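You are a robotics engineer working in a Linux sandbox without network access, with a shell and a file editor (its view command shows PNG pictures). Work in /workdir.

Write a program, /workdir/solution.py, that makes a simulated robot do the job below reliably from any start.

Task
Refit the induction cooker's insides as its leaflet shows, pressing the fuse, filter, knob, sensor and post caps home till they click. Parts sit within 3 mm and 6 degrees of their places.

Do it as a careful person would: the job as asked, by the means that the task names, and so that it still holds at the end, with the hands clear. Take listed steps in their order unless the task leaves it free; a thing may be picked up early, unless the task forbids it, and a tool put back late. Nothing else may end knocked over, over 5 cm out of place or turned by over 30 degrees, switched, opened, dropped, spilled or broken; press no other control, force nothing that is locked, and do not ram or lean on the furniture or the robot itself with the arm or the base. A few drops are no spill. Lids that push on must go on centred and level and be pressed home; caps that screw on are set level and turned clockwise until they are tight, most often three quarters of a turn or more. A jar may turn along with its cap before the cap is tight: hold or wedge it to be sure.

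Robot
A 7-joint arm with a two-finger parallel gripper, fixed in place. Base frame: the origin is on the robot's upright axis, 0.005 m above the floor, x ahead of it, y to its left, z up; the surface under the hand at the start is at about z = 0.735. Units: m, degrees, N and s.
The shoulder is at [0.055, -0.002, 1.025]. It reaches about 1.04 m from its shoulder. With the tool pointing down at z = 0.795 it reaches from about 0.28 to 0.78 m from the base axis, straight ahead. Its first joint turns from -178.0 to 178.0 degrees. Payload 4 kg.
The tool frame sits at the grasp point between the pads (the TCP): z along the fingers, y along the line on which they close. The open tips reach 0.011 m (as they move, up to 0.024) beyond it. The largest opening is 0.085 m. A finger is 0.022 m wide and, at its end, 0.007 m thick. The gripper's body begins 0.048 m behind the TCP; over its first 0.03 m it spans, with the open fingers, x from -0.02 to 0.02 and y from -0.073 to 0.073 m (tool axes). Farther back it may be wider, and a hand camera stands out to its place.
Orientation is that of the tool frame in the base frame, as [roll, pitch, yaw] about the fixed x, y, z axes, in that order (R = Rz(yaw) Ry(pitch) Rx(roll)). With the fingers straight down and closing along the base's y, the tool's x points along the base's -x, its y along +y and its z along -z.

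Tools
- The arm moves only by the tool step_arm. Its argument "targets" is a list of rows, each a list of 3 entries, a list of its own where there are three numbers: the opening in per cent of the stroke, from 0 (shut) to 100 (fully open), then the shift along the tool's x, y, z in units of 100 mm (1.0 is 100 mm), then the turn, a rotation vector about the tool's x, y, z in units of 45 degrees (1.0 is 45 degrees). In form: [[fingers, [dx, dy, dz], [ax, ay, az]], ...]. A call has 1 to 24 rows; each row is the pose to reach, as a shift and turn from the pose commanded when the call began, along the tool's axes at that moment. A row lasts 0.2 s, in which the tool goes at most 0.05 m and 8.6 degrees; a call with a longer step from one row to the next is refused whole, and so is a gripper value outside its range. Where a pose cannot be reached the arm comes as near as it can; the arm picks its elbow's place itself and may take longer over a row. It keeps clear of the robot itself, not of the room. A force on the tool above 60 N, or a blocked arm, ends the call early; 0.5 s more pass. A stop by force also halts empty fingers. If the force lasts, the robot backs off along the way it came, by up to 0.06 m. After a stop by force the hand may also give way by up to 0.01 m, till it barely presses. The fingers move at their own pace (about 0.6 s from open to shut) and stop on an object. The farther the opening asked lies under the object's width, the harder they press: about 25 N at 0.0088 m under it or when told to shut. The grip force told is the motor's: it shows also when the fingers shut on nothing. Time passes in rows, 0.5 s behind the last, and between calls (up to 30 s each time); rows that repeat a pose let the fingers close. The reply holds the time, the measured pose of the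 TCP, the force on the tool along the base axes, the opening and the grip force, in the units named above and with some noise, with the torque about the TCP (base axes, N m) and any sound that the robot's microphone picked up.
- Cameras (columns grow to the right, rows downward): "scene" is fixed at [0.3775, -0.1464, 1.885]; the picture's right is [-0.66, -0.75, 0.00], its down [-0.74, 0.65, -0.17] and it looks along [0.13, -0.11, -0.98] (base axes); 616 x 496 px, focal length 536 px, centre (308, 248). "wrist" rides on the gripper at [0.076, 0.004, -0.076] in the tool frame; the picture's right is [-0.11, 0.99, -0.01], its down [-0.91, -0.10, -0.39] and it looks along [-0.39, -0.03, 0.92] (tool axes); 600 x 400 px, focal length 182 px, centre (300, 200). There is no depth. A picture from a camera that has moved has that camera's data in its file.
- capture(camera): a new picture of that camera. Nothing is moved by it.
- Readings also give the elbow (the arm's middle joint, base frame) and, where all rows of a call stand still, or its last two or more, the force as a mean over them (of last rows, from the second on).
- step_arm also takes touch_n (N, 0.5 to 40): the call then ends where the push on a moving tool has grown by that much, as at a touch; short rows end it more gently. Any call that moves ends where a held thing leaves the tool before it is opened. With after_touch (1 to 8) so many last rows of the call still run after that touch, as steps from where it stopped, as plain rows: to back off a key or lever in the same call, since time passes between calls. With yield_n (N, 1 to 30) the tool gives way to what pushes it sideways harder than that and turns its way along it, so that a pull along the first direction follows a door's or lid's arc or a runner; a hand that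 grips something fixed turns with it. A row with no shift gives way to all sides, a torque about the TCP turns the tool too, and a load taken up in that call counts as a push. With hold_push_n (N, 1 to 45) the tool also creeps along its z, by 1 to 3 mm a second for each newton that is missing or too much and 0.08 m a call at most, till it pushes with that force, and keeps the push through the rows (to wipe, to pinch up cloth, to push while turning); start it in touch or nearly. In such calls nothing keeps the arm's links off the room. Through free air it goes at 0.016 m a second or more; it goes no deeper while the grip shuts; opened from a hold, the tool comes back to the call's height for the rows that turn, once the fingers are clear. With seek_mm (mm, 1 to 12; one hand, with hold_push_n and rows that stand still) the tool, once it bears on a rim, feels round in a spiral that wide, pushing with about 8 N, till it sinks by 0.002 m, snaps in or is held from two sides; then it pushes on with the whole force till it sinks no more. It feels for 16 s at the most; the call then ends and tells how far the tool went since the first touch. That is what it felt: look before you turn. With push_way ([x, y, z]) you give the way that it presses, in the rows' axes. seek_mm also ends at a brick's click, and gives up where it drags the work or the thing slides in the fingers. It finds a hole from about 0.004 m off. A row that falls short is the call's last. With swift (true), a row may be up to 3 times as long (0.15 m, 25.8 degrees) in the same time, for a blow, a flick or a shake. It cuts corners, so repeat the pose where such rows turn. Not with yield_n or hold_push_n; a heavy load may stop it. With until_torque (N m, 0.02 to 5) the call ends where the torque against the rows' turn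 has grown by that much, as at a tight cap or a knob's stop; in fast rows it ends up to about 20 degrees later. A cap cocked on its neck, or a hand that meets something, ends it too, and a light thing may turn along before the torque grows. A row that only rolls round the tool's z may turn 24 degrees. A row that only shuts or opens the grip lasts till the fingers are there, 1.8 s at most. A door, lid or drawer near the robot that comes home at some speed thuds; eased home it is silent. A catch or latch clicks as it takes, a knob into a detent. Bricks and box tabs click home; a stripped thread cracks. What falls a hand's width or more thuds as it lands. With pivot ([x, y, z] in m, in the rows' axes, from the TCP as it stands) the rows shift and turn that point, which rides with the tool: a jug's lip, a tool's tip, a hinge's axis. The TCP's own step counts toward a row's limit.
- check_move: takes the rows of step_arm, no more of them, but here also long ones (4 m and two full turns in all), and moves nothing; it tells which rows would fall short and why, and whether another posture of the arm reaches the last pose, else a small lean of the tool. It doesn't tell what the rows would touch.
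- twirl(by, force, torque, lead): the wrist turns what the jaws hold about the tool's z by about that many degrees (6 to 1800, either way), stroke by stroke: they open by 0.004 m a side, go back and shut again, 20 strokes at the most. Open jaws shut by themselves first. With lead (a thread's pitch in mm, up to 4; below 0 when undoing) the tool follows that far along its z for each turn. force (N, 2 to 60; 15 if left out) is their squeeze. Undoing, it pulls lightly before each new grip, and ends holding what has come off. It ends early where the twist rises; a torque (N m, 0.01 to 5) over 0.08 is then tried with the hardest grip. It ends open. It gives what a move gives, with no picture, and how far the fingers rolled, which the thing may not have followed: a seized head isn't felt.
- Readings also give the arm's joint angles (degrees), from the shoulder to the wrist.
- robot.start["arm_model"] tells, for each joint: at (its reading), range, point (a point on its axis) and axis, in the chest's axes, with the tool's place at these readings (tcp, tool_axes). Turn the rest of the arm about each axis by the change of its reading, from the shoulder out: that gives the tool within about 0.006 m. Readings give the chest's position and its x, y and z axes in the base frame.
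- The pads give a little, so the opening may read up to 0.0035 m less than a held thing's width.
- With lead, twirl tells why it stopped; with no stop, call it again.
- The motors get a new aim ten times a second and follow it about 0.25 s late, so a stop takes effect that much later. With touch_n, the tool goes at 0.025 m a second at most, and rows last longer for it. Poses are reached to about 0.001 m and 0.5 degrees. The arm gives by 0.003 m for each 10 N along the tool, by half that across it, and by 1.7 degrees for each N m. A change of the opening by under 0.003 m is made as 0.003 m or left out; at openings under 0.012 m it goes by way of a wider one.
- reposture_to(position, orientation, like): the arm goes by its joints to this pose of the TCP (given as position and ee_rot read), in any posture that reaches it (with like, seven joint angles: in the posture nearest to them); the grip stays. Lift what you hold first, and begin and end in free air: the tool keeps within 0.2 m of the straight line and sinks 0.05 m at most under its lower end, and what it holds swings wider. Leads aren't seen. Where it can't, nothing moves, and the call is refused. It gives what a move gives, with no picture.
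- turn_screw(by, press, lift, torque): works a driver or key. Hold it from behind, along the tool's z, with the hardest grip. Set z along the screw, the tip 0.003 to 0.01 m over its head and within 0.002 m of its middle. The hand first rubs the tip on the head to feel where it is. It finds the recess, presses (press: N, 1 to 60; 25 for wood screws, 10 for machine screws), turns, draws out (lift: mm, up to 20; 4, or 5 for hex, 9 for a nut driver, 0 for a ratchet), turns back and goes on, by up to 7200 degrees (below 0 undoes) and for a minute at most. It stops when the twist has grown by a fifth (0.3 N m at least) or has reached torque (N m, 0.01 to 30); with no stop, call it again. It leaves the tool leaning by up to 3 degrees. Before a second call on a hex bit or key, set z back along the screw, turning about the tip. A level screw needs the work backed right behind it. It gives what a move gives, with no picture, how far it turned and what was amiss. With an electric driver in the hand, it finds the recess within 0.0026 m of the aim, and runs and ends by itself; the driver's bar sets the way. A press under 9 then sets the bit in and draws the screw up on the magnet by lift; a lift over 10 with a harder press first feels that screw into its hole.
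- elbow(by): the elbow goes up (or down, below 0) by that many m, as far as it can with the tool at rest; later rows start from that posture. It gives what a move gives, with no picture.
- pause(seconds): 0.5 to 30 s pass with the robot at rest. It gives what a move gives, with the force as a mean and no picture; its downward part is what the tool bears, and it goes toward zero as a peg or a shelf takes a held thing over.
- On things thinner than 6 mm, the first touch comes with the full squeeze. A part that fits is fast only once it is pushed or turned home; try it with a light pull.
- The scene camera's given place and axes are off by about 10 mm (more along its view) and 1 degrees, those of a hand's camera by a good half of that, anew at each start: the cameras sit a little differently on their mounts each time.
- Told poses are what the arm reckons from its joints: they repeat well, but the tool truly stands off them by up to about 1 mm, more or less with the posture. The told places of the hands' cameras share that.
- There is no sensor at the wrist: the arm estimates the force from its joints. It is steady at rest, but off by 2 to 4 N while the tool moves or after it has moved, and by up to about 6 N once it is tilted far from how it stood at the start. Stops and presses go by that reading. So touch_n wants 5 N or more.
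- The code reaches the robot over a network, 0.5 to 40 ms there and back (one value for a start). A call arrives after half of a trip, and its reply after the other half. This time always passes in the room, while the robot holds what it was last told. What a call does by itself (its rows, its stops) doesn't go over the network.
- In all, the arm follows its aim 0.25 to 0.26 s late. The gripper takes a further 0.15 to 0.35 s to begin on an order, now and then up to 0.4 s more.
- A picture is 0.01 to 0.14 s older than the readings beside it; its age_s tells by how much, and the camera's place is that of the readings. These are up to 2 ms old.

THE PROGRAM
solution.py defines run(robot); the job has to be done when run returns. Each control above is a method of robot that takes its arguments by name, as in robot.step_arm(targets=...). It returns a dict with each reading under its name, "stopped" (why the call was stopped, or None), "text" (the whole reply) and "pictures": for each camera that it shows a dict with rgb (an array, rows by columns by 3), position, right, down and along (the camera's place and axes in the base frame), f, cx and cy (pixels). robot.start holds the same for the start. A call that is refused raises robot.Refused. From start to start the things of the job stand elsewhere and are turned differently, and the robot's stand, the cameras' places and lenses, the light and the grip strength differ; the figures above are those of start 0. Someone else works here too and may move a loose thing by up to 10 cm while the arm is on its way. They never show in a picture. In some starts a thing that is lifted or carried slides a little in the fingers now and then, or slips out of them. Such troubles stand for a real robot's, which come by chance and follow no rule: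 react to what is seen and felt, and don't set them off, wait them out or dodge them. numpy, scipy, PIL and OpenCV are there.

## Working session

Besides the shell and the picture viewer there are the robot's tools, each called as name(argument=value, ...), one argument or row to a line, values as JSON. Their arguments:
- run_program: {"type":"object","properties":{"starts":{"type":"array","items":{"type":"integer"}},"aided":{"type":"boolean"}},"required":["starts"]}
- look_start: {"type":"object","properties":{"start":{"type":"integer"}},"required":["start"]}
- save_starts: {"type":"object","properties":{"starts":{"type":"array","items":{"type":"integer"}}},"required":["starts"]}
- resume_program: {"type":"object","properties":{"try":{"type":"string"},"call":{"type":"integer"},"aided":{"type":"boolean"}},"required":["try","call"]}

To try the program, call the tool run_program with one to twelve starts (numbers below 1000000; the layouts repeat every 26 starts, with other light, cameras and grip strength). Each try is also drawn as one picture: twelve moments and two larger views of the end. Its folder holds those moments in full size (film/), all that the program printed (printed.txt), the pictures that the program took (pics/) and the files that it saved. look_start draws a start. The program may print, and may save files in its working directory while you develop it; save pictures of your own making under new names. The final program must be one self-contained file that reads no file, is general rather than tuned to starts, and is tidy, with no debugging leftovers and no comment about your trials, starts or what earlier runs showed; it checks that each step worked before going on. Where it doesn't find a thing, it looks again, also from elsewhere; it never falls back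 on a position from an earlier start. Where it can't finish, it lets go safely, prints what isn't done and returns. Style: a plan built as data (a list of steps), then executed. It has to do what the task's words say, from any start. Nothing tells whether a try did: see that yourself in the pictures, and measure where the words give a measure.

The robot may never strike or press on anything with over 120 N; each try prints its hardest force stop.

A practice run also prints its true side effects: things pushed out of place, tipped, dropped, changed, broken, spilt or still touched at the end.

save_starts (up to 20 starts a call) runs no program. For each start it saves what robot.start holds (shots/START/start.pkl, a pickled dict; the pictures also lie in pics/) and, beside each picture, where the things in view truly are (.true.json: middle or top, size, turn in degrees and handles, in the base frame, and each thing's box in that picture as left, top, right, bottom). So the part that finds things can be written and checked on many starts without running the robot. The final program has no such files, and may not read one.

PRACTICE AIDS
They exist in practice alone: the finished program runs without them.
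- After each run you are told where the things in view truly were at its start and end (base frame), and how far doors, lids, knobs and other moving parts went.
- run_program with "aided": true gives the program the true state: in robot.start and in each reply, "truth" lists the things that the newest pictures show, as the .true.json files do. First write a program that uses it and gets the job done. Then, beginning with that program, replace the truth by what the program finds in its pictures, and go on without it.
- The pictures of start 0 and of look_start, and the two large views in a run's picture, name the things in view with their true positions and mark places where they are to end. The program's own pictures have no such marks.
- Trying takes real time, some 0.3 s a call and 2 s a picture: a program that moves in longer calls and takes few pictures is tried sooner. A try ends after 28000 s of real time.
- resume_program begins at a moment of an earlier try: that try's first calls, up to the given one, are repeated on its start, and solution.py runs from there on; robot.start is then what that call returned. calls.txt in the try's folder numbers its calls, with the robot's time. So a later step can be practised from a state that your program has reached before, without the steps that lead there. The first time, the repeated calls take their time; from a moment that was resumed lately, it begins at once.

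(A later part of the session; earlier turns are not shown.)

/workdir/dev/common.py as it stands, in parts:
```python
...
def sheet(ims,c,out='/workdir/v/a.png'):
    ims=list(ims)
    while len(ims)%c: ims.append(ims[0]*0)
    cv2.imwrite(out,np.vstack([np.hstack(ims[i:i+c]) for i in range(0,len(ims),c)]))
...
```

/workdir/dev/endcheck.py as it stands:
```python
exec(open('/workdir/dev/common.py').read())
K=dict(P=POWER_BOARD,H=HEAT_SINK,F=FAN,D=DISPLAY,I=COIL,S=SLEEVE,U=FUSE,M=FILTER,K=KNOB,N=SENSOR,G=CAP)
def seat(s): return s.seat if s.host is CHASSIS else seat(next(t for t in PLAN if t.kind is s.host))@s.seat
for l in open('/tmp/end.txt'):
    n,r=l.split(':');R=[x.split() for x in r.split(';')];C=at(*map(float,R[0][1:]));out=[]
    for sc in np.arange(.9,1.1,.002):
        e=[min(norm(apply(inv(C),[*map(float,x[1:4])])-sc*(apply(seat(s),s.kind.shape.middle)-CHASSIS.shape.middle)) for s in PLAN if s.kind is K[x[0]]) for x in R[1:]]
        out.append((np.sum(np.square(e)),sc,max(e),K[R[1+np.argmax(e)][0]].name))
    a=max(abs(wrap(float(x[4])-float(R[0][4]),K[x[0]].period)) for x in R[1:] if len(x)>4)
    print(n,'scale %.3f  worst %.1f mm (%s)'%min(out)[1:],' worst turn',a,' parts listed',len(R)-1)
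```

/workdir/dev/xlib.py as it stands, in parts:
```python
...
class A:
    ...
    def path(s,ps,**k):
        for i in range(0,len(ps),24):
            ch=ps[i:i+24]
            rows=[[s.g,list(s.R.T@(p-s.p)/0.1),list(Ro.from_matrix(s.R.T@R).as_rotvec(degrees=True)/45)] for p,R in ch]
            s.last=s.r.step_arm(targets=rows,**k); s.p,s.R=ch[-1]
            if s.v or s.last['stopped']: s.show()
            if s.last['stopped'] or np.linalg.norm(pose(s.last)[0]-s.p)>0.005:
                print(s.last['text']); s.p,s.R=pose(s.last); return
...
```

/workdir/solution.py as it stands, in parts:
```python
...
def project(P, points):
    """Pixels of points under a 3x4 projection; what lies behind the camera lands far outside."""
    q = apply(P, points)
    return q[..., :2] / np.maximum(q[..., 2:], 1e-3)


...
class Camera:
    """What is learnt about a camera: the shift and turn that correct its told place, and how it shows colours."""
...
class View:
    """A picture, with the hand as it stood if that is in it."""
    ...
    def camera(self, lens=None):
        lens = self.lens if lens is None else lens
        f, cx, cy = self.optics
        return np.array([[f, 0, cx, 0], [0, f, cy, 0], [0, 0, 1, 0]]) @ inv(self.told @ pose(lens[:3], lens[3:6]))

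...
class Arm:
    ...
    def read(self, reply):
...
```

run_program(
  starts=[182001,182028,182056,182084,182112,182142,182171,182199,182227,182255,182282,182310],
  aided=false,
)

```text
start 182001: the program ran to its end; ended at 933 s after 632 calls; force stops 0; side effects: none; picture: runs/083_start182001/film.png
truly, at the start (base frame, m): cooker chassis middle [0.38, -0.457, 0.772], turned -134.0 degrees; power board middle [0.679, -0.336, 0.755], turned 69.0 degrees; heat sink middle [0.556, -0.315, 0.753], turned -154.0 degrees; cooling fan middle [0.601, -0.133, 0.75], turned 42.0 degrees; display board middle [0.46, -0.208, 0.75], turned -156.0 degrees; induction coil middle [0.16, -0.695, 0.75], turned 58.0 degrees; blue sleeve middle [0.169, -0.473, 0.755], turned 160.0 degrees; blue sleeve middle [-0.011, -0.606, 0.755], turned -60.0 degrees; blue sleeve middle [0.029, -0.545, 0.755], turned 8.0 degrees; ceramic fuse middle [0.066, -0.515, 0.754], turned 102.0 degrees; mains filter middle [0.475, -0.264, 0.753], turned 50.0 degrees; red dial knob middle [0.614, -0.264, 0.748], turned 117.0 degrees; heat sensor middle [0.119, -0.434, 0.75], turned -104.0 degrees; green post cap middle [0.53, -0.247, 0.748], turned -170.0 degrees; green post cap middle [0.307, -0.265, 0.748], turned 34.0 degrees; green post cap middle [0.163, -0.392, 0.748], turned -149.0 degrees
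truly, at the end (base frame, m): cooker chassis middle [0.38, -0.457, 0.772], turned -134.0 degrees; power board middle [0.449, -0.522, 0.77], turned -134.0 degrees; heat sink middle [0.499, -0.496, 0.771], turned 46.0 degrees; cooling fan middle [0.395, -0.388, 0.758], turned 46.0 degrees; display board middle [0.289, -0.368, 0.765], turned -134.0 degrees; induction coil middle [0.377, -0.454, 0.799], turned -134.0 degrees; blue sleeve middle [0.317, -0.396, 0.774], turned -18.0 degrees; blue sleeve middle [0.34, -0.551, 0.774], turned 50.0 degrees; ceramic fuse middle [0.393, -0.555, 0.767], turned 46.0 degrees; mains filter middle [0.312, -0.473, 0.762], turned -134.0 degrees; red dial knob middle [0.255, -0.403, 0.773], turned 10.0 degrees; heat sensor middle [0.387, -0.464, 0.81], turned -79.0 degrees; green post cap middle [0.34, -0.55, 0.803], turned 138.0 degrees; green post cap middle [0.472, -0.413, 0.803], turned 87.0 degrees; green post cap middle [0.317, -0.396, 0.803], turned -135.0 degrees; fuse rest middle [0.066, -0.515, 0.747], turned -78.0 degrees
Mishap: the knob does not lie as it was seen.
All parts are fitted.

start 182028: the program ran to its end; ended at 856 s after 601 calls; force stops 0; side effects: none; picture: runs/083_start182028/film.png
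truly, at the start (base frame, m): cooker chassis middle [0.409, -0.522, 0.779], turned -149.0 degrees; power board middle [0.681, -0.389, 0.763], turned -146.0 degrees; heat sink middle [0.542, -0.353, 0.762], turned -136.0 degrees; cooling fan middle [0.661, -0.154, 0.759], turned 110.0 degrees; display board middle [0.547, -0.211, 0.759], turned -153.0 degrees; induction coil middle [0.285, -0.743, 0.759], turned 127.0 degrees; blue sleeve middle [0.097, -0.59, 0.763], turned -160.0 degrees; blue sleeve middle [0.619, -0.302, 0.763], turned 84.0 degrees; blue sleeve middle [0.118, -0.643, 0.763], turned 155.0 degrees; ceramic fuse middle [0.772, -0.458, 0.762], turned -102.0 degrees; mains filter middle [0.177, -0.5, 0.761], turned -76.0 degrees; red dial knob middle [0.189, -0.622, 0.757], turned 174.0 degrees; heat sensor middle [0.368, -0.318, 0.759], turned 8.0 degrees; green post cap middle [0.207, -0.564, 0.757], turned -4.0 degrees; green post cap middle [0.02, -0.637, 0.757], turned 137.0 degrees; green post cap middle [0.678, -0.249, 0.757], turned -94.0 degrees
truly, at the end (base frame, m): cooker chassis middle [0.409, -0.522, 0.779], turned -149.0 degrees; power board middle [0.452, -0.595, 0.777], turned -150.0 degrees; heat sink middle [0.501, -0.583, 0.778], turned -149.0 degrees; cooling fan middle [0.437, -0.465, 0.766], turned 31.0 degrees; display board middle [0.351, -0.424, 0.773], turned -149.0 degrees; induction coil middle [0.407, -0.519, 0.803], turned -150.0 degrees; blue sleeve middle [0.352, -0.592, 0.781], turned -138.0 degrees; blue sleeve middle [0.369, -0.455, 0.781], turned 53.0 degrees; ceramic fuse middle [0.396, -0.61, 0.775], turned -150.0 degrees; mains filter middle [0.346, -0.52, 0.769], turned -149.0 degrees; red dial knob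 middle [0.314, -0.446, 0.78], turned 100.0 degrees; heat sensor middle [0.414, -0.53, 0.813], turned -1.0 degrees; green post cap middle [0.498, -0.506, 0.807], turned 90.0 degrees; green post cap middle [0.369, -0.454, 0.807], turned -178.0 degrees; green post cap middle [0.352, -0.592, 0.807], turned 151.0 degrees
All parts are fitted.

start 182056: the program ran to its end; ended at 871 s after 605 calls; force stops 0; side effects: none; picture: runs/083_start182056/film.png
truly, at the start (base frame, m): cooker chassis middle [0.512, -0.401, 0.764], turned -123.0 degrees; power board middle [0.791, -0.264, 0.747], turned -142.0 degrees; heat sink middle [0.682, 0.049, 0.746], turned -114.0 degrees; cooling fan middle [0.624, -0.223, 0.742], turned 177.0 degrees; display board middle [0.55, -0.07, 0.742], turned -143.0 degrees; induction coil middle [0.309, -0.669, 0.742], turned -112.0 degrees; blue sleeve middle [0.3, -0.516, 0.747], turned 164.0 degrees; blue sleeve middle [0.294, -0.34, 0.747], turned -42.0 degrees; blue sleeve middle [0.359, -0.56, 0.747], turned -9.0 degrees; ceramic fuse middle [0.55, -0.19, 0.746], turned 45.0 degrees; mains filter middle [0.099, -0.563, 0.745], turned -123.0 degrees; red dial knob middle [0.206, -0.449, 0.74], turned -21.0 degrees; heat sensor middle [0.686, -0.08, 0.742], turned 34.0 degrees; green post cap middle [0.384, -0.233, 0.74], turned 140.0 degrees; green post cap middle [0.203, -0.533, 0.74], turned 60.0 degrees; green post cap middle [0.161, -0.557, 0.74], turned 164.0 degrees
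truly, at the end (base frame, m): cooker chassis middle [0.513, -0.401, 0.764], turned -123.0 degrees; power board middle [0.59, -0.451, 0.762], turned -123.0 degrees; heat sink middle [0.633, -0.416, 0.763], turned 57.0 degrees; cooling fan middle [0.513, -0.333, 0.75], turned 148.0 degrees; display board middle [0.409, -0.335, 0.757], turned -122.0 degrees; induction coil middle [0.509, -0.399, 0.79], turned -123.0 degrees; blue sleeve middle [0.44, -0.355, 0.766], turned -178.0 degrees; blue sleeve middle [0.491, -0.498, 0.766], turned 0.0 degrees; ceramic fuse middle [0.543, -0.493, 0.759], turned -123.0 degrees; mains filter middle [0.45, -0.43, 0.754], turned -122.0 degrees; red dial knob middle [0.383, -0.375, 0.765], turned -65.0 degrees; heat sensor middle [0.521, -0.407, 0.801], turned -13.0 degrees; green post cap middle [0.592, -0.342, 0.794], turned -164.0 degrees; green post cap middle [0.492, -0.498, 0.794], turned 36.0 degrees; green post cap middle [0.441, -0.355, 0.794], turned -160.0 degrees
All parts are fitted.

start 182084: the program ran to its end; ended at 871 s after 610 calls; force stops 0; side effects: none; picture: runs/083_start182084/film.png
truly, at the start (base frame, m): cooker chassis middle [0.419, -0.402, 0.762], turned -143.0 degrees; power board middle [0.797, -0.276, 0.746], turned -155.0 degrees; heat sink middle [0.571, -0.241, 0.744], turned 24.0 degrees; cooling fan middle [0.507, -0.184, 0.741], turned -110.0 degrees; display board middle [0.467, -0.074, 0.741], turned -135.0 degrees; induction coil middle [0.31, -0.652, 0.741], turned -149.0 degrees; blue sleeve middle [0.15, -0.454, 0.746], turned -128.0 degrees; blue sleeve middle [0.149, -0.729, 0.746], turned -68.0 degrees; blue sleeve middle [0.078, -0.508, 0.746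], turned -105.0 degrees; ceramic fuse middle [0.708, -0.199, 0.745], turned 149.0 degrees; mains filter middle [0.646, -0.124, 0.744], turned -146.0 degrees; red dial knob middle [0.305, -0.247, 0.739], turned 14.0 degrees; heat sensor middle [0.624, -0.327, 0.741], turned 50.0 degrees; green post cap middle [0.139, -0.509, 0.739], turned -118.0 degrees; green post cap middle [0.359, -0.17, 0.739], turned -13.0 degrees; green post cap middle [0.07, -0.475, 0.739], turned 146.0 degrees
truly, at the end (base frame, m): cooker chassis middle [0.419, -0.402, 0.762], turned -143.0 degrees; power board middle [0.474, -0.475, 0.76], turned -143.0 degrees; heat sink middle [0.526, -0.458, 0.762], turned 36.0 degrees; cooling fan middle [0.444, -0.339, 0.749], turned -143.0 degrees; display board middle [0.346, -0.305, 0.756], turned -143.0 degrees; induction coil middle [0.417, -0.399, 0.788], turned -143.0 degrees; blue sleeve middle [0.367, -0.485, 0.765], turned -106.0 degrees; blue sleeve middle [0.369, -0.335, 0.765], turned -19.0 degrees; ceramic fuse middle [0.416, -0.498, 0.758], turned 37.0 degrees; mains filter middle [0.352, -0.408, 0.752], turned 37.0 degrees; red dial knob middle [0.309, -0.333, 0.763], turned -51.0 degrees; heat sensor middle [0.425, -0.41, 0.799], turned 25.0 degrees; green post cap middle [0.367, -0.484, 0.792], turned -146.0 degrees; green post cap middle [0.513, -0.375, 0.792], turned 49.0 degrees; green post cap middle [0.369, -0.335, 0.792], turned 177.0 degrees
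All parts are fitted.

start 182112: the program ran to its end; ended at 1268 s after 761 calls; force stops 0; side effects: none; picture: runs/083_start182112/film.png
truly, at the start (base frame, m): cooker chassis middle [0.435, -0.447, 0.767], turned -141.0 degrees; power board middle [0.78, -0.318, 0.749], turned 69.0 degrees; heat sink middle [0.661, -0.272, 0.748], turned 45.0 degrees; cooling fan middle [0.686, -0.108, 0.744], turned 127.0 degrees; display board middle [0.544, -0.164, 0.744], turned -137.0 degrees; induction coil middle [0.277, -0.652, 0.744], turned -150.0 degrees; blue sleeve middle [0.659, -0.478, 0.749], turned -76.0 degrees; blue sleeve middle [0.261, -0.487, 0.749], turned 91.0 degrees; blue sleeve middle [0.584, -0.261, 0.749], turned -80.0 degrees; ceramic fuse middle [0.626, -0.19, 0.748], turned 92.0 degrees; mains filter middle [0.768, -0.165, 0.747], turned -159.0 degrees; red dial knob middle [0.095, -0.646, 0.742], turned 35.0 degrees; heat sensor middle [0.14, -0.582, 0.744], turned -41.0 degrees; green post cap middle [0.2, -0.538, 0.742], turned -92.0 degrees; green post cap middle [0.22, -0.462, 0.742], turned 75.0 degrees; green post cap middle [0.143, -0.522, 0.742], turned 78.0 degrees
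truly, at the end (base frame, m): cooker chassis middle [0.445, -0.463, 0.767], turned -141.0 degrees; power board middle [0.505, -0.536, 0.764], turned -140.0 degrees; heat sink middle [0.557, -0.515, 0.766], turned 39.0 degrees; cooling fan middle [0.466, -0.396, 0.752], turned 129.0 degrees; display board middle [0.365, -0.365, 0.76], turned -141.0 degrees; induction coil middle [0.443, -0.46, 0.794], turned -141.0 degrees; blue sleeve middle [0.389, -0.394, 0.769], turned -135.0 degrees; blue sleeve middle [0.393, -0.551, 0.769], turned -112.0 degrees; ceramic fuse middle [0.446, -0.562, 0.762], turned 40.0 degrees; mains filter middle [0.375, -0.471, 0.756], turned -141.0 degrees; red dial knob middle [0.327, -0.396, 0.767], turned -12.0 degrees; heat sensor middle [0.452, -0.47, 0.805], turned -13.0 degrees; green post cap middle [0.389, -0.395, 0.798], turned -75.0 degrees; green post cap middle [0.394, -0.551, 0.799], turned 56.0 degrees; green post cap middle [0.541, -0.43, 0.798], turned 168.0 degrees
Mishap: the arm fell short (stopped in row 4: the held thing left the tool; the commanded pose is now the measured one).
Mishap: the arm fell short (stopped in row 4: the held thing left the tool; the commanded pose is now the measured one).
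All parts are fitted.

start 182142: the program ran to its end; ended at 962 s after 629 calls; force stops 0; side effects: none; picture: runs/083_start182142/film.png
truly, at the start (base frame, m): cooker chassis middle [0.441, -0.421, 0.763], turned -124.0 degrees; power board middle [0.762, -0.303, 0.746], turned -146.0 degrees; heat sink middle [0.659, -0.25, 0.744], turned 46.0 degrees; cooling fan middle [0.711, -0.098, 0.741], turned 127.0 degrees; display board middle [0.453, -0.128, 0.741], turned -141.0 degrees; induction coil middle [0.26, -0.778, 0.741], turned -166.0 degrees; blue sleeve middle [0.514, -0.625, 0.746], turned -26.0 degrees; blue sleeve middle [0.228, -0.542, 0.746], turned -71.0 degrees; blue sleeve middle [0.209, -0.574, 0.746], turned -106.0 degrees; ceramic fuse middle [0.562, -0.227, 0.745], turned -143.0 degrees; mains filter middle [0.126, -0.685, 0.744], turned 138.0 degrees; red dial knob middle [0.491, -0.258, 0.739], turned 31.0 degrees; heat sensor middle [0.067, -0.651, 0.741], turned -99.0 degrees; green post cap middle [0.128, -0.606, 0.739], turned -130.0 degrees; green post cap middle [0.245, -0.36, 0.739], turned -127.0 degrees; green post cap middle [0.549, -0.126, 0.739], turned 47.0 degrees
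truly, at the end (base frame, m): cooker chassis middle [0.441, -0.421, 0.763], turned -125.0 degrees; power board middle [0.518, -0.474, 0.761], turned -125.0 degrees; heat sink middle [0.562, -0.439, 0.762], turned -125.0 degrees; cooling fan middle [0.443, -0.35, 0.749], turned 146.0 degrees; display board middle [0.337, -0.349, 0.756], turned -124.0 degrees; induction coil middle [0.438, -0.419, 0.79], turned -124.0 degrees; blue sleeve middle [0.416, -0.518, 0.765], turned -36.0 degrees; blue sleeve middle [0.369, -0.371, 0.765], turned -75.0 degrees; ceramic fuse middle [0.469, -0.515, 0.758], turned 55.0 degrees; mains filter middle [0.377, -0.448, 0.753], turned 56.0 degrees; red dial knob middle [0.31, -0.389, 0.764], turned -120.0 degrees; heat sensor middle [0.45, -0.427, 0.801], turned -62.0 degrees; green post cap middle [0.369, -0.371, 0.794], turned -95.0 degrees; green post cap middle [0.524, -0.363, 0.794], turned -35.0 degrees; green post cap middle [0.417, -0.518, 0.794], turned -29.0 degrees
Mishap: the filter does not lie as it was seen.
All parts are fitted.

start 182171: the program ran to its end; ended at 927 s after 603 calls; force stops 0; side effects: none; picture: runs/083_start182171/film.png
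truly, at the start (base frame, m): cooker chassis middle [0.426, -0.539, 0.78], turned -150.0 degrees; power board middle [0.662, -0.422, 0.763], turned -164.0 degrees; heat sink middle [0.638, -0.335, 0.762], turned 9.0 degrees; cooling fan middle [0.717, -0.292, 0.758], turned 20.0 degrees; display board middle [0.449, -0.246, 0.758], turned -130.0 degrees; induction coil middle [0.206, -0.759, 0.758], turned -128.0 degrees; blue sleeve middle [0.088, -0.677, 0.763], turned -63.0 degrees; blue sleeve middle [0.246, -0.433, 0.763], turned -65.0 degrees; blue sleeve middle [-0.025, -0.669, 0.763], turned -82.0 degrees; ceramic fuse middle [0.658, -0.187, 0.762], turned -146.0 degrees; mains filter middle [0.165, -0.63, 0.761], turned -19.0 degrees; red dial knob middle [0.314, -0.376, 0.756], turned 13.0 degrees; heat sensor middle [0.498, -0.324, 0.758], turned 39.0 degrees; green post cap middle [0.082, -0.601, 0.756], turned -137.0 degrees; green post cap middle [0.124, -0.543, 0.756], turned 5.0 degrees; green post cap middle [0.042, -0.666, 0.756], turned -114.0 degrees
truly, at the end (base frame, m): cooker chassis middle [0.426, -0.539, 0.78], turned -150.0 degrees; power board middle [0.472, -0.619, 0.778], turned -151.0 degrees; heat sink middle [0.525, -0.608, 0.779], turned 30.0 degrees; cooling fan middle [0.458, -0.479, 0.766], turned -61.0 degrees; display board middle [0.366, -0.432, 0.773], turned -150.0 degrees; induction coil middle [0.424, -0.537, 0.806], turned -150.0 degrees; blue sleeve middle [0.384, -0.465, 0.782], turned -29.0 degrees; blue sleeve middle [0.363, -0.615, 0.782], turned -60.0 degrees; ceramic fuse middle [0.411, -0.634, 0.775], turned 29.0 degrees; mains filter middle [0.358, -0.535, 0.77], turned -150.0 degrees; red dial knob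 middle [0.325, -0.455, 0.781], turned 105.0 degrees; heat sensor middle [0.431, -0.548, 0.817], turned 20.0 degrees; green post cap middle [0.363, -0.615, 0.81], turned -177.0 degrees; green post cap middle [0.524, -0.524, 0.81], turned 77.0 degrees; green post cap middle [0.385, -0.465, 0.81], turned -85.0 degrees
All parts are fitted.

start 182199: the program ran to its end; ended at 953 s after 637 calls; force stops 0; side effects: none; picture: runs/083_start182199/film.png
truly, at the start (base frame, m): cooker chassis middle [0.358, -0.509, 0.764], turned -127.0 degrees; power board middle [0.702, -0.341, 0.748], turned 39.0 degrees; heat sink middle [0.634, -0.254, 0.747], turned 49.0 degrees; cooling fan middle [0.576, -0.194, 0.743], turned -117.0 degrees; display board middle [0.474, -0.193, 0.744], turned -136.0 degrees; induction coil middle [0.242, -0.816, 0.743], turned -76.0 degrees; blue sleeve middle [0.09, -0.526, 0.748], turned 145.0 degrees; blue sleeve middle [-0.007, -0.652, 0.748], turned -134.0 degrees; blue sleeve middle [0.211, -0.399, 0.748], turned 35.0 degrees; ceramic fuse middle [0.607, -0.103, 0.747], turned 113.0 degrees; mains filter middle [0.71, -0.219, 0.746], turned 17.0 degrees; red dial knob middle [0.53, -0.297, 0.742], turned -163.0 degrees; heat sensor middle [0.048, -0.616, 0.743], turned -110.0 degrees; green post cap middle [0.194, -0.651, 0.742], turned 50.0 degrees; green post cap middle [0.039, -0.658, 0.742], turned 46.0 degrees; green post cap middle [0.144, -0.545, 0.742], turned -31.0 degrees
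truly, at the end (base frame, m): cooker chassis middle [0.359, -0.509, 0.764], turned -127.0 degrees; power board middle [0.428, -0.56, 0.762], turned -127.0 degrees; heat sink middle [0.47, -0.53, 0.763], turned -127.0 degrees; cooling fan middle [0.363, -0.445, 0.751], turned -127.0 degrees; display board middle [0.266, -0.44, 0.758], turned -127.0 degrees; induction coil middle [0.356, -0.507, 0.789], turned -127.0 degrees; blue sleeve middle [0.333, -0.599, 0.766], turned 161.0 degrees; blue sleeve middle [0.294, -0.462, 0.766], turned -110.0 degrees; blue sleeve middle [0.437, -0.458, 0.766], turned 58.0 degrees; ceramic fuse middle [0.382, -0.597, 0.76], turned 53.0 degrees; mains filter middle [0.298, -0.532, 0.754], turned -127.0 degrees; red dial knob middle [0.239, -0.475, 0.765], turned 97.0 degrees; heat sensor middle [0.366, -0.515, 0.799], turned -71.0 degrees; green post cap middle [0.437, -0.459, 0.793], turned 147.0 degrees; green post cap middle [0.294, -0.461, 0.793], turned 90.0 degrees; green post cap middle [0.333, -0.599, 0.793], turned -63.0 degrees
Mishap: the heat sink does not lie as it was seen.
All parts are fitted.

start 182227: the program ran to its end; ended at 839 s after 588 calls; force stops 0; side effects: none; picture: runs/083_start182227/film.png
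truly, at the start (base frame, m): cooker chassis middle [0.433, -0.395, 0.762], turned -149.0 degrees; power board middle [0.748, -0.262, 0.746], turned -158.0 degrees; heat sink middle [0.666, -0.177, 0.745], turned -171.0 degrees; cooling fan middle [0.685, -0.03, 0.742], turned 60.0 degrees; display board middle [0.497, -0.12, 0.742], turned -127.0 degrees; induction coil middle [0.321, -0.757, 0.742], turned 130.0 degrees; blue sleeve middle [0.499, -0.587, 0.746], turned -31.0 degrees; blue sleeve middle [0.207, -0.402, 0.746], turned -14.0 degrees; blue sleeve middle [0.013, -0.604, 0.746], turned -155.0 degrees; ceramic fuse middle [0.584, -0.202, 0.745], turned 70.0 degrees; mains filter middle [0.52, -0.205, 0.745], turned 36.0 degrees; red dial knob middle [0.22, -0.456, 0.74], turned -91.0 degrees; heat sensor middle [0.291, -0.48, 0.742], turned -90.0 degrees; green post cap middle [0.591, -0.124, 0.74], turned -74.0 degrees; green post cap middle [0.237, -0.487, 0.74], turned -155.0 degrees; green post cap middle [0.125, -0.492, 0.74], turned 35.0 degrees
truly, at the end (base frame, m): cooker chassis middle [0.433, -0.395, 0.762], turned -149.0 degrees; power board middle [0.477, -0.467, 0.76], turned -149.0 degrees; heat sink middle [0.525, -0.455, 0.761], turned -149.0 degrees; cooling fan middle [0.461, -0.34, 0.749], turned 31.0 degrees; display board middle [0.376, -0.3, 0.756], turned -149.0 degrees; induction coil middle [0.432, -0.393, 0.785], turned -149.0 degrees; blue sleeve middle [0.379, -0.466, 0.764], turned 3.0 degrees; blue sleeve middle [0.394, -0.329, 0.764], turned -114.0 degrees; ceramic fuse middle [0.422, -0.482, 0.757], turned 31.0 degrees; mains filter middle [0.372, -0.394, 0.752], turned 31.0 degrees; red dial knob middle [0.339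, -0.322, 0.762], turned 7.0 degrees; heat sensor middle [0.438, -0.403, 0.795], turned -73.0 degrees; green post cap middle [0.378, -0.465, 0.789], turned 170.0 degrees; green post cap middle [0.393, -0.33, 0.789], turned -130.0 degrees; green post cap middle [0.521, -0.378, 0.789], turned 129.0 degrees
All parts are fitted.

start 182255: the program ran to its end; ended at 858 s after 589 calls; force stops 0; side effects: none; picture: runs/083_start182255/film.png
truly, at the start (base frame, m): cooker chassis middle [0.424, -0.514, 0.767], turned -156.0 degrees; power board middle [0.768, -0.317, 0.751], turned -180.0 degrees; heat sink middle [0.61, -0.22, 0.749], turned -142.0 degrees; cooling fan middle [0.506, -0.287, 0.746], turned 95.0 degrees; display board middle [0.422, -0.19, 0.746], turned -125.0 degrees; induction coil middle [0.231, -0.797, 0.746], turned -137.0 degrees; blue sleeve middle [0.01, -0.786, 0.751], turned 56.0 degrees; blue sleeve middle [0.536, -0.158, 0.751], turned -82.0 degrees; blue sleeve middle [0.123, -0.612, 0.751], turned -115.0 degrees; ceramic fuse middle [0.585, -0.133, 0.75], turned 39.0 degrees; mains filter middle [0.167, -0.591, 0.749], turned -99.0 degrees; red dial knob middle [0.058, -0.591, 0.744], turned 6.0 degrees; heat sensor middle [0.286, -0.377, 0.746], turned 39.0 degrees; green post cap middle [0.067, -0.631, 0.744], turned 72.0 degrees; green post cap middle [0.605, -0.425, 0.744], turned 69.0 degrees; green post cap middle [0.165, -0.513, 0.744], turned -112.0 degrees
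truly, at the end (base frame, m): cooker chassis middle [0.424, -0.514, 0.767], turned -156.0 degrees; power board middle [0.46, -0.596, 0.765], turned -156.0 degrees; heat sink middle [0.514, -0.59, 0.766], turned -155.0 degrees; cooling fan middle [0.46, -0.458, 0.754], turned 24.0 degrees; display board middle [0.374, -0.404, 0.761], turned -156.0 degrees; induction coil middle [0.422, -0.511, 0.793], turned -156.0 degrees; blue sleeve middle [0.355, -0.582, 0.769], turned 78.0 degrees; blue sleeve middle [0.389, -0.438, 0.769], turned -108.0 degrees; ceramic fuse middle [0.399, -0.606, 0.763], turned -156.0 degrees; mains filter middle [0.357, -0.505, 0.757], turned 24.0 degrees; red dial knob middle [0.331, -0.423, 0.768], turned 127.0 degrees; heat sensor middle [0.427, -0.523, 0.803], turned 55.0 degrees; green post cap middle [0.355, -0.582, 0.797], turned 33.0 degrees; green post cap middle [0.389, -0.438, 0.797], turned 58.0 degrees; green post cap middle [0.52, -0.508, 0.797], turned -42.0 degrees
All parts are fitted.

start 182282: the program ran to its end; ended at 1095 s after 717 calls; force stops 0; side effects: none; picture: runs/083_start182282/film.png
truly, at the start (base frame, m): cooker chassis middle [0.337, -0.48, 0.781], turned -130.0 degrees; power board middle [0.625, -0.38, 0.764], turned 44.0 degrees; heat sink middle [0.488, -0.317, 0.763], turned -130.0 degrees; cooling fan middle [0.554, -0.23, 0.759], turned -39.0 degrees; display board middle [0.422, -0.176, 0.76], turned -148.0 degrees; induction coil middle [0.174, -0.812, 0.759], turned 73.0 degrees; blue sleeve middle [0.099, -0.598, 0.764], turned -38.0 degrees; blue sleeve middle [-0.004, -0.654, 0.764], turned 29.0 degrees; blue sleeve middle [0.187, -0.6, 0.764], turned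 171.0 degrees; ceramic fuse middle [0.574, -0.124, 0.763], turned -131.0 degrees; mains filter middle [-0.066, -0.658, 0.762], turned -156.0 degrees; red dial knob middle [0.46, -0.211, 0.758], turned -152.0 degrees; heat sensor middle [0.115, -0.556, 0.759], turned 67.0 degrees; green post cap middle [0.268, -0.697, 0.758], turned 45.0 degrees; green post cap middle [-0.006, -0.758, 0.758], turned 102.0 degrees; green post cap middle [0.542, -0.598, 0.758], turned 36.0 degrees
truly, at the end (base frame, m): cooker chassis middle [0.337, -0.48, 0.781], turned -130.0 degrees; power board middle [0.406, -0.539, 0.778], turned -131.0 degrees; heat sink middle [0.452, -0.511, 0.78], turned 49.0 degrees; cooling fan middle [0.346, -0.414, 0.767], turned -40.0 degrees; display board middle [0.245, -0.402, 0.774], turned -130.0 degrees; induction coil middle [0.334, -0.477, 0.806], turned -131.0 degrees; blue sleeve middle [0.304, -0.57, 0.783], turned -34.0 degrees; blue sleeve middle [0.273, -0.425, 0.783], turned 180.0 degrees; ceramic fuse middle [0.355, -0.573, 0.776], turned 49.0 degrees; mains filter middle [0.273, -0.5, 0.771], turned -130.0 degrees; red dial knob middle [0.215, -0.438, 0.781], turned 109.0 degrees; heat sensor middle [0.344, -0.486, 0.817], turned 92.0 degrees; green post cap middle [0.304, -0.571, 0.81], turned 0.0 degrees; green post cap middle [0.421, -0.433, 0.81], turned 94.0 degrees; green post cap middle [0.273, -0.426, 0.81], turned 66.0 degrees
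Mishap: the arm was stopped on its way (stopped in row 10: the held thing left the tool; the commanded pose is now the measured one).
All parts are fitted.

start 182310: the program ran to its end; ended at 1031 s after 682 calls; force stops 0; side effects: none; picture: runs/083_start182310/film.png
truly, at the start (base frame, m): cooker chassis middle [0.428, -0.52, 0.777], turned -151.0 degrees; power board middle [0.712, -0.378, 0.761], turned 5.0 degrees; heat sink middle [0.581, -0.317, 0.76], turned -150.0 degrees; cooling fan middle [0.612, -0.237, 0.756], turned 167.0 degrees; display board middle [0.501, -0.222, 0.757], turned -144.0 degrees; induction coil middle [0.209, -0.739, 0.756], turned -178.0 degrees; blue sleeve middle [0.227, -0.434, 0.761], turned -92.0 degrees; blue sleeve middle [0.249, -0.552, 0.761], turned 133.0 degrees; blue sleeve middle [0.062, -0.658, 0.761], turned -71.0 degrees; ceramic fuse middle [0.696, -0.208, 0.76], turned -117.0 degrees; mains filter middle [0.37, -0.32, 0.759], turned -92.0 degrees; red dial knob middle [0.62, -0.108, 0.754], turned 45.0 degrees; heat sensor middle [0.022, -0.66, 0.756], turned -157.0 degrees; green post cap middle [0.162, -0.586, 0.754], turned 50.0 degrees; green post cap middle [0.546, -0.262, 0.754], turned 168.0 degrees; green post cap middle [0.057, -0.603, 0.754], turned -100.0 degrees
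truly, at the end (base frame, m): cooker chassis middle [0.428, -0.52, 0.777], turned -151.0 degrees; power board middle [0.472, -0.597, 0.775], turned -151.0 degrees; heat sink middle [0.524, -0.586, 0.776], turned -151.0 degrees; cooling fan middle [0.46, -0.461, 0.764], turned 119.0 degrees; display board middle [0.37, -0.416, 0.771], turned -151.0 degrees; induction coil middle [0.428, -0.517, 0.803], turned -151.0 degrees; blue sleeve middle [0.389, -0.448, 0.779], turned -62.0 degrees; blue sleeve middle [0.367, -0.592, 0.779], turned 151.0 degrees; ceramic fuse middle [0.414, -0.611, 0.773], turned 29.0 degrees; mains filter middle [0.362, -0.516, 0.767], turned 29.0 degrees; red dial knob middle [0.33, -0.438, 0.778], turned 90.0 degrees; heat sensor middle [0.434, -0.528, 0.813], turned -119.0 degrees; green post cap middle [0.367, -0.592, 0.807], turned 14.0 degrees; green post cap middle [0.522, -0.505, 0.807], turned -158.0 degrees; green post cap middle [0.388, -0.448, 0.807], turned -53.0 degrees
Mishap: the power board does not lie as it was seen.
All parts are fitted.
```

```bash
cd /workdir && export OMP_NUM_THREADS=1 && cat > /tmp/end.txt <<'E'
182001: C 380 -457 772 -134; P 449 -522 770 -134; H 499 -496 771 46; F 395 -388 758 46; D 289 -368 765 -134; I 377 -454 799 -134; S 317 -396 774; S 340 -551 774; U 393 -555 767 46; M 312 -473 762 -134; K 255 -403 773; N 387 -464 810; G 340 -550 803; G 472 -413 803; G 317 -396 803
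182028: C 409 -522 779 -149; P 452 -595 777 -150; H 501 -583 778 -149; F 437 -465 766 31; D 351 -424 773 -149; I 407 -519 803 -150; S 352 -592 781; S 369 -455 781; U 396 -610 775 -150; M 346 -520 769 -149; K 314 -446 780; N 414 -530 813; G 498 -506 807; G 369 -454 807; G 352 -592 807
182056: C 513 -401 764 -123; P 590 -451 762 -123; H 633 -416 763 57; F 513 -333 750 148; D 409 -335 757 -122; I 509 -399 790 -123; S 440 -355 766; S 491 -498 766; U 543 -493 759 -123; M 450 -430 754 -122; K 383 -375 765; N 521 -407 801; G 592 -342 794; G 492 -498 794; G 441 -355 794
182084: C 419 -402 762 -143; P 474 -475 760 -143; H 526 -458 762 36; F 444 -339 749 -143; D 346 -305 756 -143; I 417 -399 788 -143; S 367 -485 765; S 369 -335 765; U 416 -498 758 37; M 352 -408 752 37; K 309 -333 763; N 425 -410 799; G 367 -484 792; G 513 -375 792; G 369 -335 792
182112: C 445 -463 767 -141; P 505 -536 764 -140; H 557 -515 766 39; F 466 -396 752 129; D 365 -365 760 -141; I 443 -460 794 -141; S 389 -394 769; S 393 -551 769; U 446 -562 762 40; M 375 -471 756 -141; K 327 -396 767; N 452 -470 805; G 389 -395 798; G 394 -551 799; G 541 -430 798
182142: C 441 -421 763 -125; P 518 -474 761 -125; H 562 -439 762 -125; F 443 -350 749 146; D 337 -349 756 -124; I 438 -419 790 -124; S 416 -518 765; S 369 -371 765; U 469 -515 758 55; M 377 -448 753 56; K 310 -389 764; N 450 -427 801; G 369 -371 794; G 524 -363 794; G 417 -518 794
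182171: C 426 -539 780 -150; P 472 -619 778 -151; H 525 -608 779 30; F 458 -479 766 -61; D 366 -432 773 -150; I 424 -537 806 -150; S 384 -465 782; S 363 -615 782; U 411 -634 775 29; M 358 -535 770 -150; K 325 -455 781; N 431 -548 817; G 363 -615 810; G 524 -524 810; G 385 -465 810
182199: C 359 -509 764 -127; P 428 -560 762 -127; H 470 -530 763 -127; F 363 -445 751 -127; D 266 -440 758 -127; I 356 -507 789 -127; S 333 -599 766; S 294 -462 766; S 437 -458 766; U 382 -597 760 53; M 298 -532 754 -127; K 239 -475 765; N 366 -515 799; G 437 -459 793; G 294 -461 793; G 333 -599 793
182227: C 433 -395 762 -149; P 477 -467 760 -149; H 525 -455 761 -149; F 461 -340 749 31; D 376 -300 756 -149; I 432 -393 785 -149; S 379 -466 764; S 394 -329 764; U 422 -482 757 31; M 372 -394 752 31; K 339 -322 762; N 438 -403 795; G 378 -465 789; G 393 -330 789; G 521 -378 789
182255: C 424 -514 767 -156; P 460 -596 765 -156; H 514 -590 766 -155; F 460 -458 754 24; D 374 -404 761 -156; I 422 -511 793 -156; S 355 -582 769; S 389 -438 769; U 399 -606 763 -156; M 357 -505 757 24; K 331 -423 768; N 427 -523 803; G 355 -582 797; G 389 -438 797; G 520 -508 797
182282: C 337 -480 781 -130; P 406 -539 778 -131; H 452 -511 780 49; F 346 -414 767 -40; D 245 -402 774 -130; I 334 -477 806 -131; S 304 -570 783; S 273 -425 783; U 355 -573 776 49; M 273 -500 771 -130; K 215 -438 781; N 344 -486 817; G 304 -571 810; G 421 -433 810; G 273 -426 810
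182310: C 428 -520 777 -151; P 472 -597 775 -151; H 524 -586 776 -151; F 460 -461 764 119; D 370 -416 771 -151; I 428 -517 803 -151; S 389 -448 779; S 367 -592 779; U 414 -611 773 29; M 362 -516 767 29; K 330 -438 778; N 434 -528 813; G 367 -592 807; G 522 -505 807; G 388 -448 807
E
python3 dev/endcheck.py; cmp solution.py runs/083_start182001/solution.py && echo "solution.py is the tested file"; grep -nE "open\(|pickle|note\(|truth|imread|imwrite" solution.py; ls runs/083_start182001/film | tr '\n' ' '
cat > /tmp/s.py <<'E'
exec(open('/workdir/dev/common.py').read())
ims=[]
for l in open('/tmp/end.txt'):
    n,r=l.split(':');c=np.array(r.split(';')[0].split()[1:4],float)
    f=sorted(glob.glob(f'runs/083_start{n}/pics/*_wrist.png'),key=lambda f:int(os.path.basename(f).split('_')[0]))[-1]
    p=json.load(open(f'runs/083_start{n}/pics/000_scene.json'));g=sorted(glob.glob(f'runs/083_start{n}/film/*'))
    g=[x for x in g if cv2.imread(x) is not None and cv2.imread(x).shape[:2]==(496,616)][-1]
    p['rgb']=cv2.imread(g);u=project(View(p,Camera()).camera(),c)
    im=cv2.resize(cv2.getRectSubPix(p['rgb'],(190,190),tuple(map(float,u))),(360,360),interpolation=cv2.INTER_CUBIC);cv2.putText(im,n,(3,14),0,.5,(255,0,0),1);ims.append(im)
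sheet(ims,4,'/workdir/v/f7.png')
E
python3 /tmp/s.py
```

```text
182001 scale 1.082  worst 1.4 mm (fuse)  worst turn 0.0  parts listed 14
182028 scale 0.966  worst 1.7 mm (knob)  worst turn 1.0  parts listed 14
182056 scale 1.054  worst 1.6 mm (knob)  worst turn 1.0  parts listed 14
182084 scale 1.038  worst 2.0 mm (heat sink)  worst turn 1.0  parts listed 14
182112 scale 1.082  worst 1.8 mm (heat sink)  worst turn 1.0  parts listed 14
182142 scale 1.072  worst 2.4 mm (heat sink)  worst turn 1.0  parts listed 14
182171 scale 1.048  worst 1.9 mm (knob)  worst turn 1.0  parts listed 14
182199 scale 0.990  worst 1.8 mm (heat sink)  worst turn 0.0  parts listed 15
182227 scale 0.948  worst 1.9 mm (sleeve)  worst turn 0.0  parts listed 14
182255 scale 1.030  worst 1.7 mm (knob)  worst turn 1.0  parts listed 14
182282 scale 1.030  worst 1.7 mm (heat sink)  worst turn 1.0  parts listed 14
182310 scale 1.014  worst 2.6 mm (fuse)  worst turn 0.0  parts listed 14
solution.py is the tested file
00_0s.png 01_54s.png 02_85s.png 03_151s.png 04_192s.png 05_238s.png 06_299s.png 07_374s.png 08_467s.png 09_639s.png 10_792s.png 11_933s.png Traceback (most recent call last):
  File "/tmp/s.py", line 7, in <module>
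    g=[x for x in g if cv2.imread(x) is not None and cv2.imread(x).shape[:2]==(496,616)][-1]
      ~~~~~~~~~~~~~~~~~~~~~~~~~~~~~~~~~~~~~~~~~~~~~~~~~~~~~~~~~~~~~~~~~~~~~~~~~~~~~~~~~~^^^^
IndexError: list index out of range
```

View /workdir/v/f7.png

```text
The path /workdir/v/f7.png does not exist. Please provide a valid path.
```

```bash
cd /workdir && export OMP_NUM_THREADS=1 && cat > /tmp/s.py <<'E'
exec(open('/workdir/dev/common.py').read())
ims=[]
for l in open('/tmp/end.txt'):
    n=l.split(':')[0];im=cv2.imread(sorted(glob.glob(f'runs/083_start{n}/film/*'))[-1]);s=im.shape
    im=cv2.resize(im,(440,round(440*s[0]/s[1])),interpolation=cv2.INTER_AREA);cv2.putText(im,n,(3,14),0,.5,(255,0,0),1);ims.append(im)
print(s);sheet(ims,4,'/workdir/v/f7.png')
E
python3 /tmp/s.py
```

```text
(400, 640, 3)
```

View /workdir/v/f7.png

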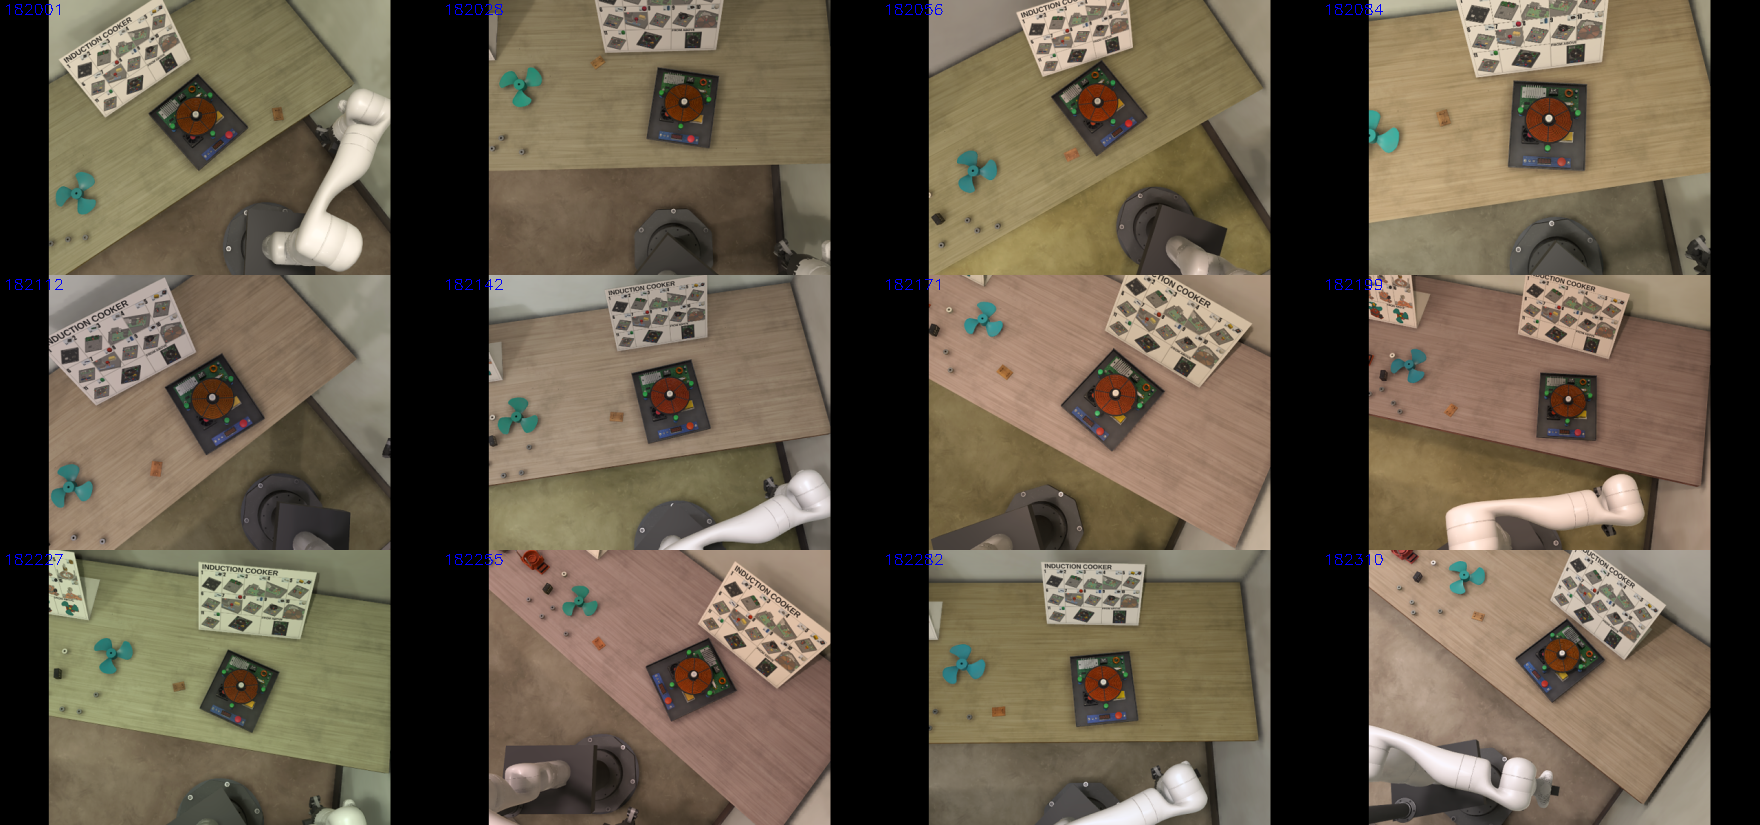

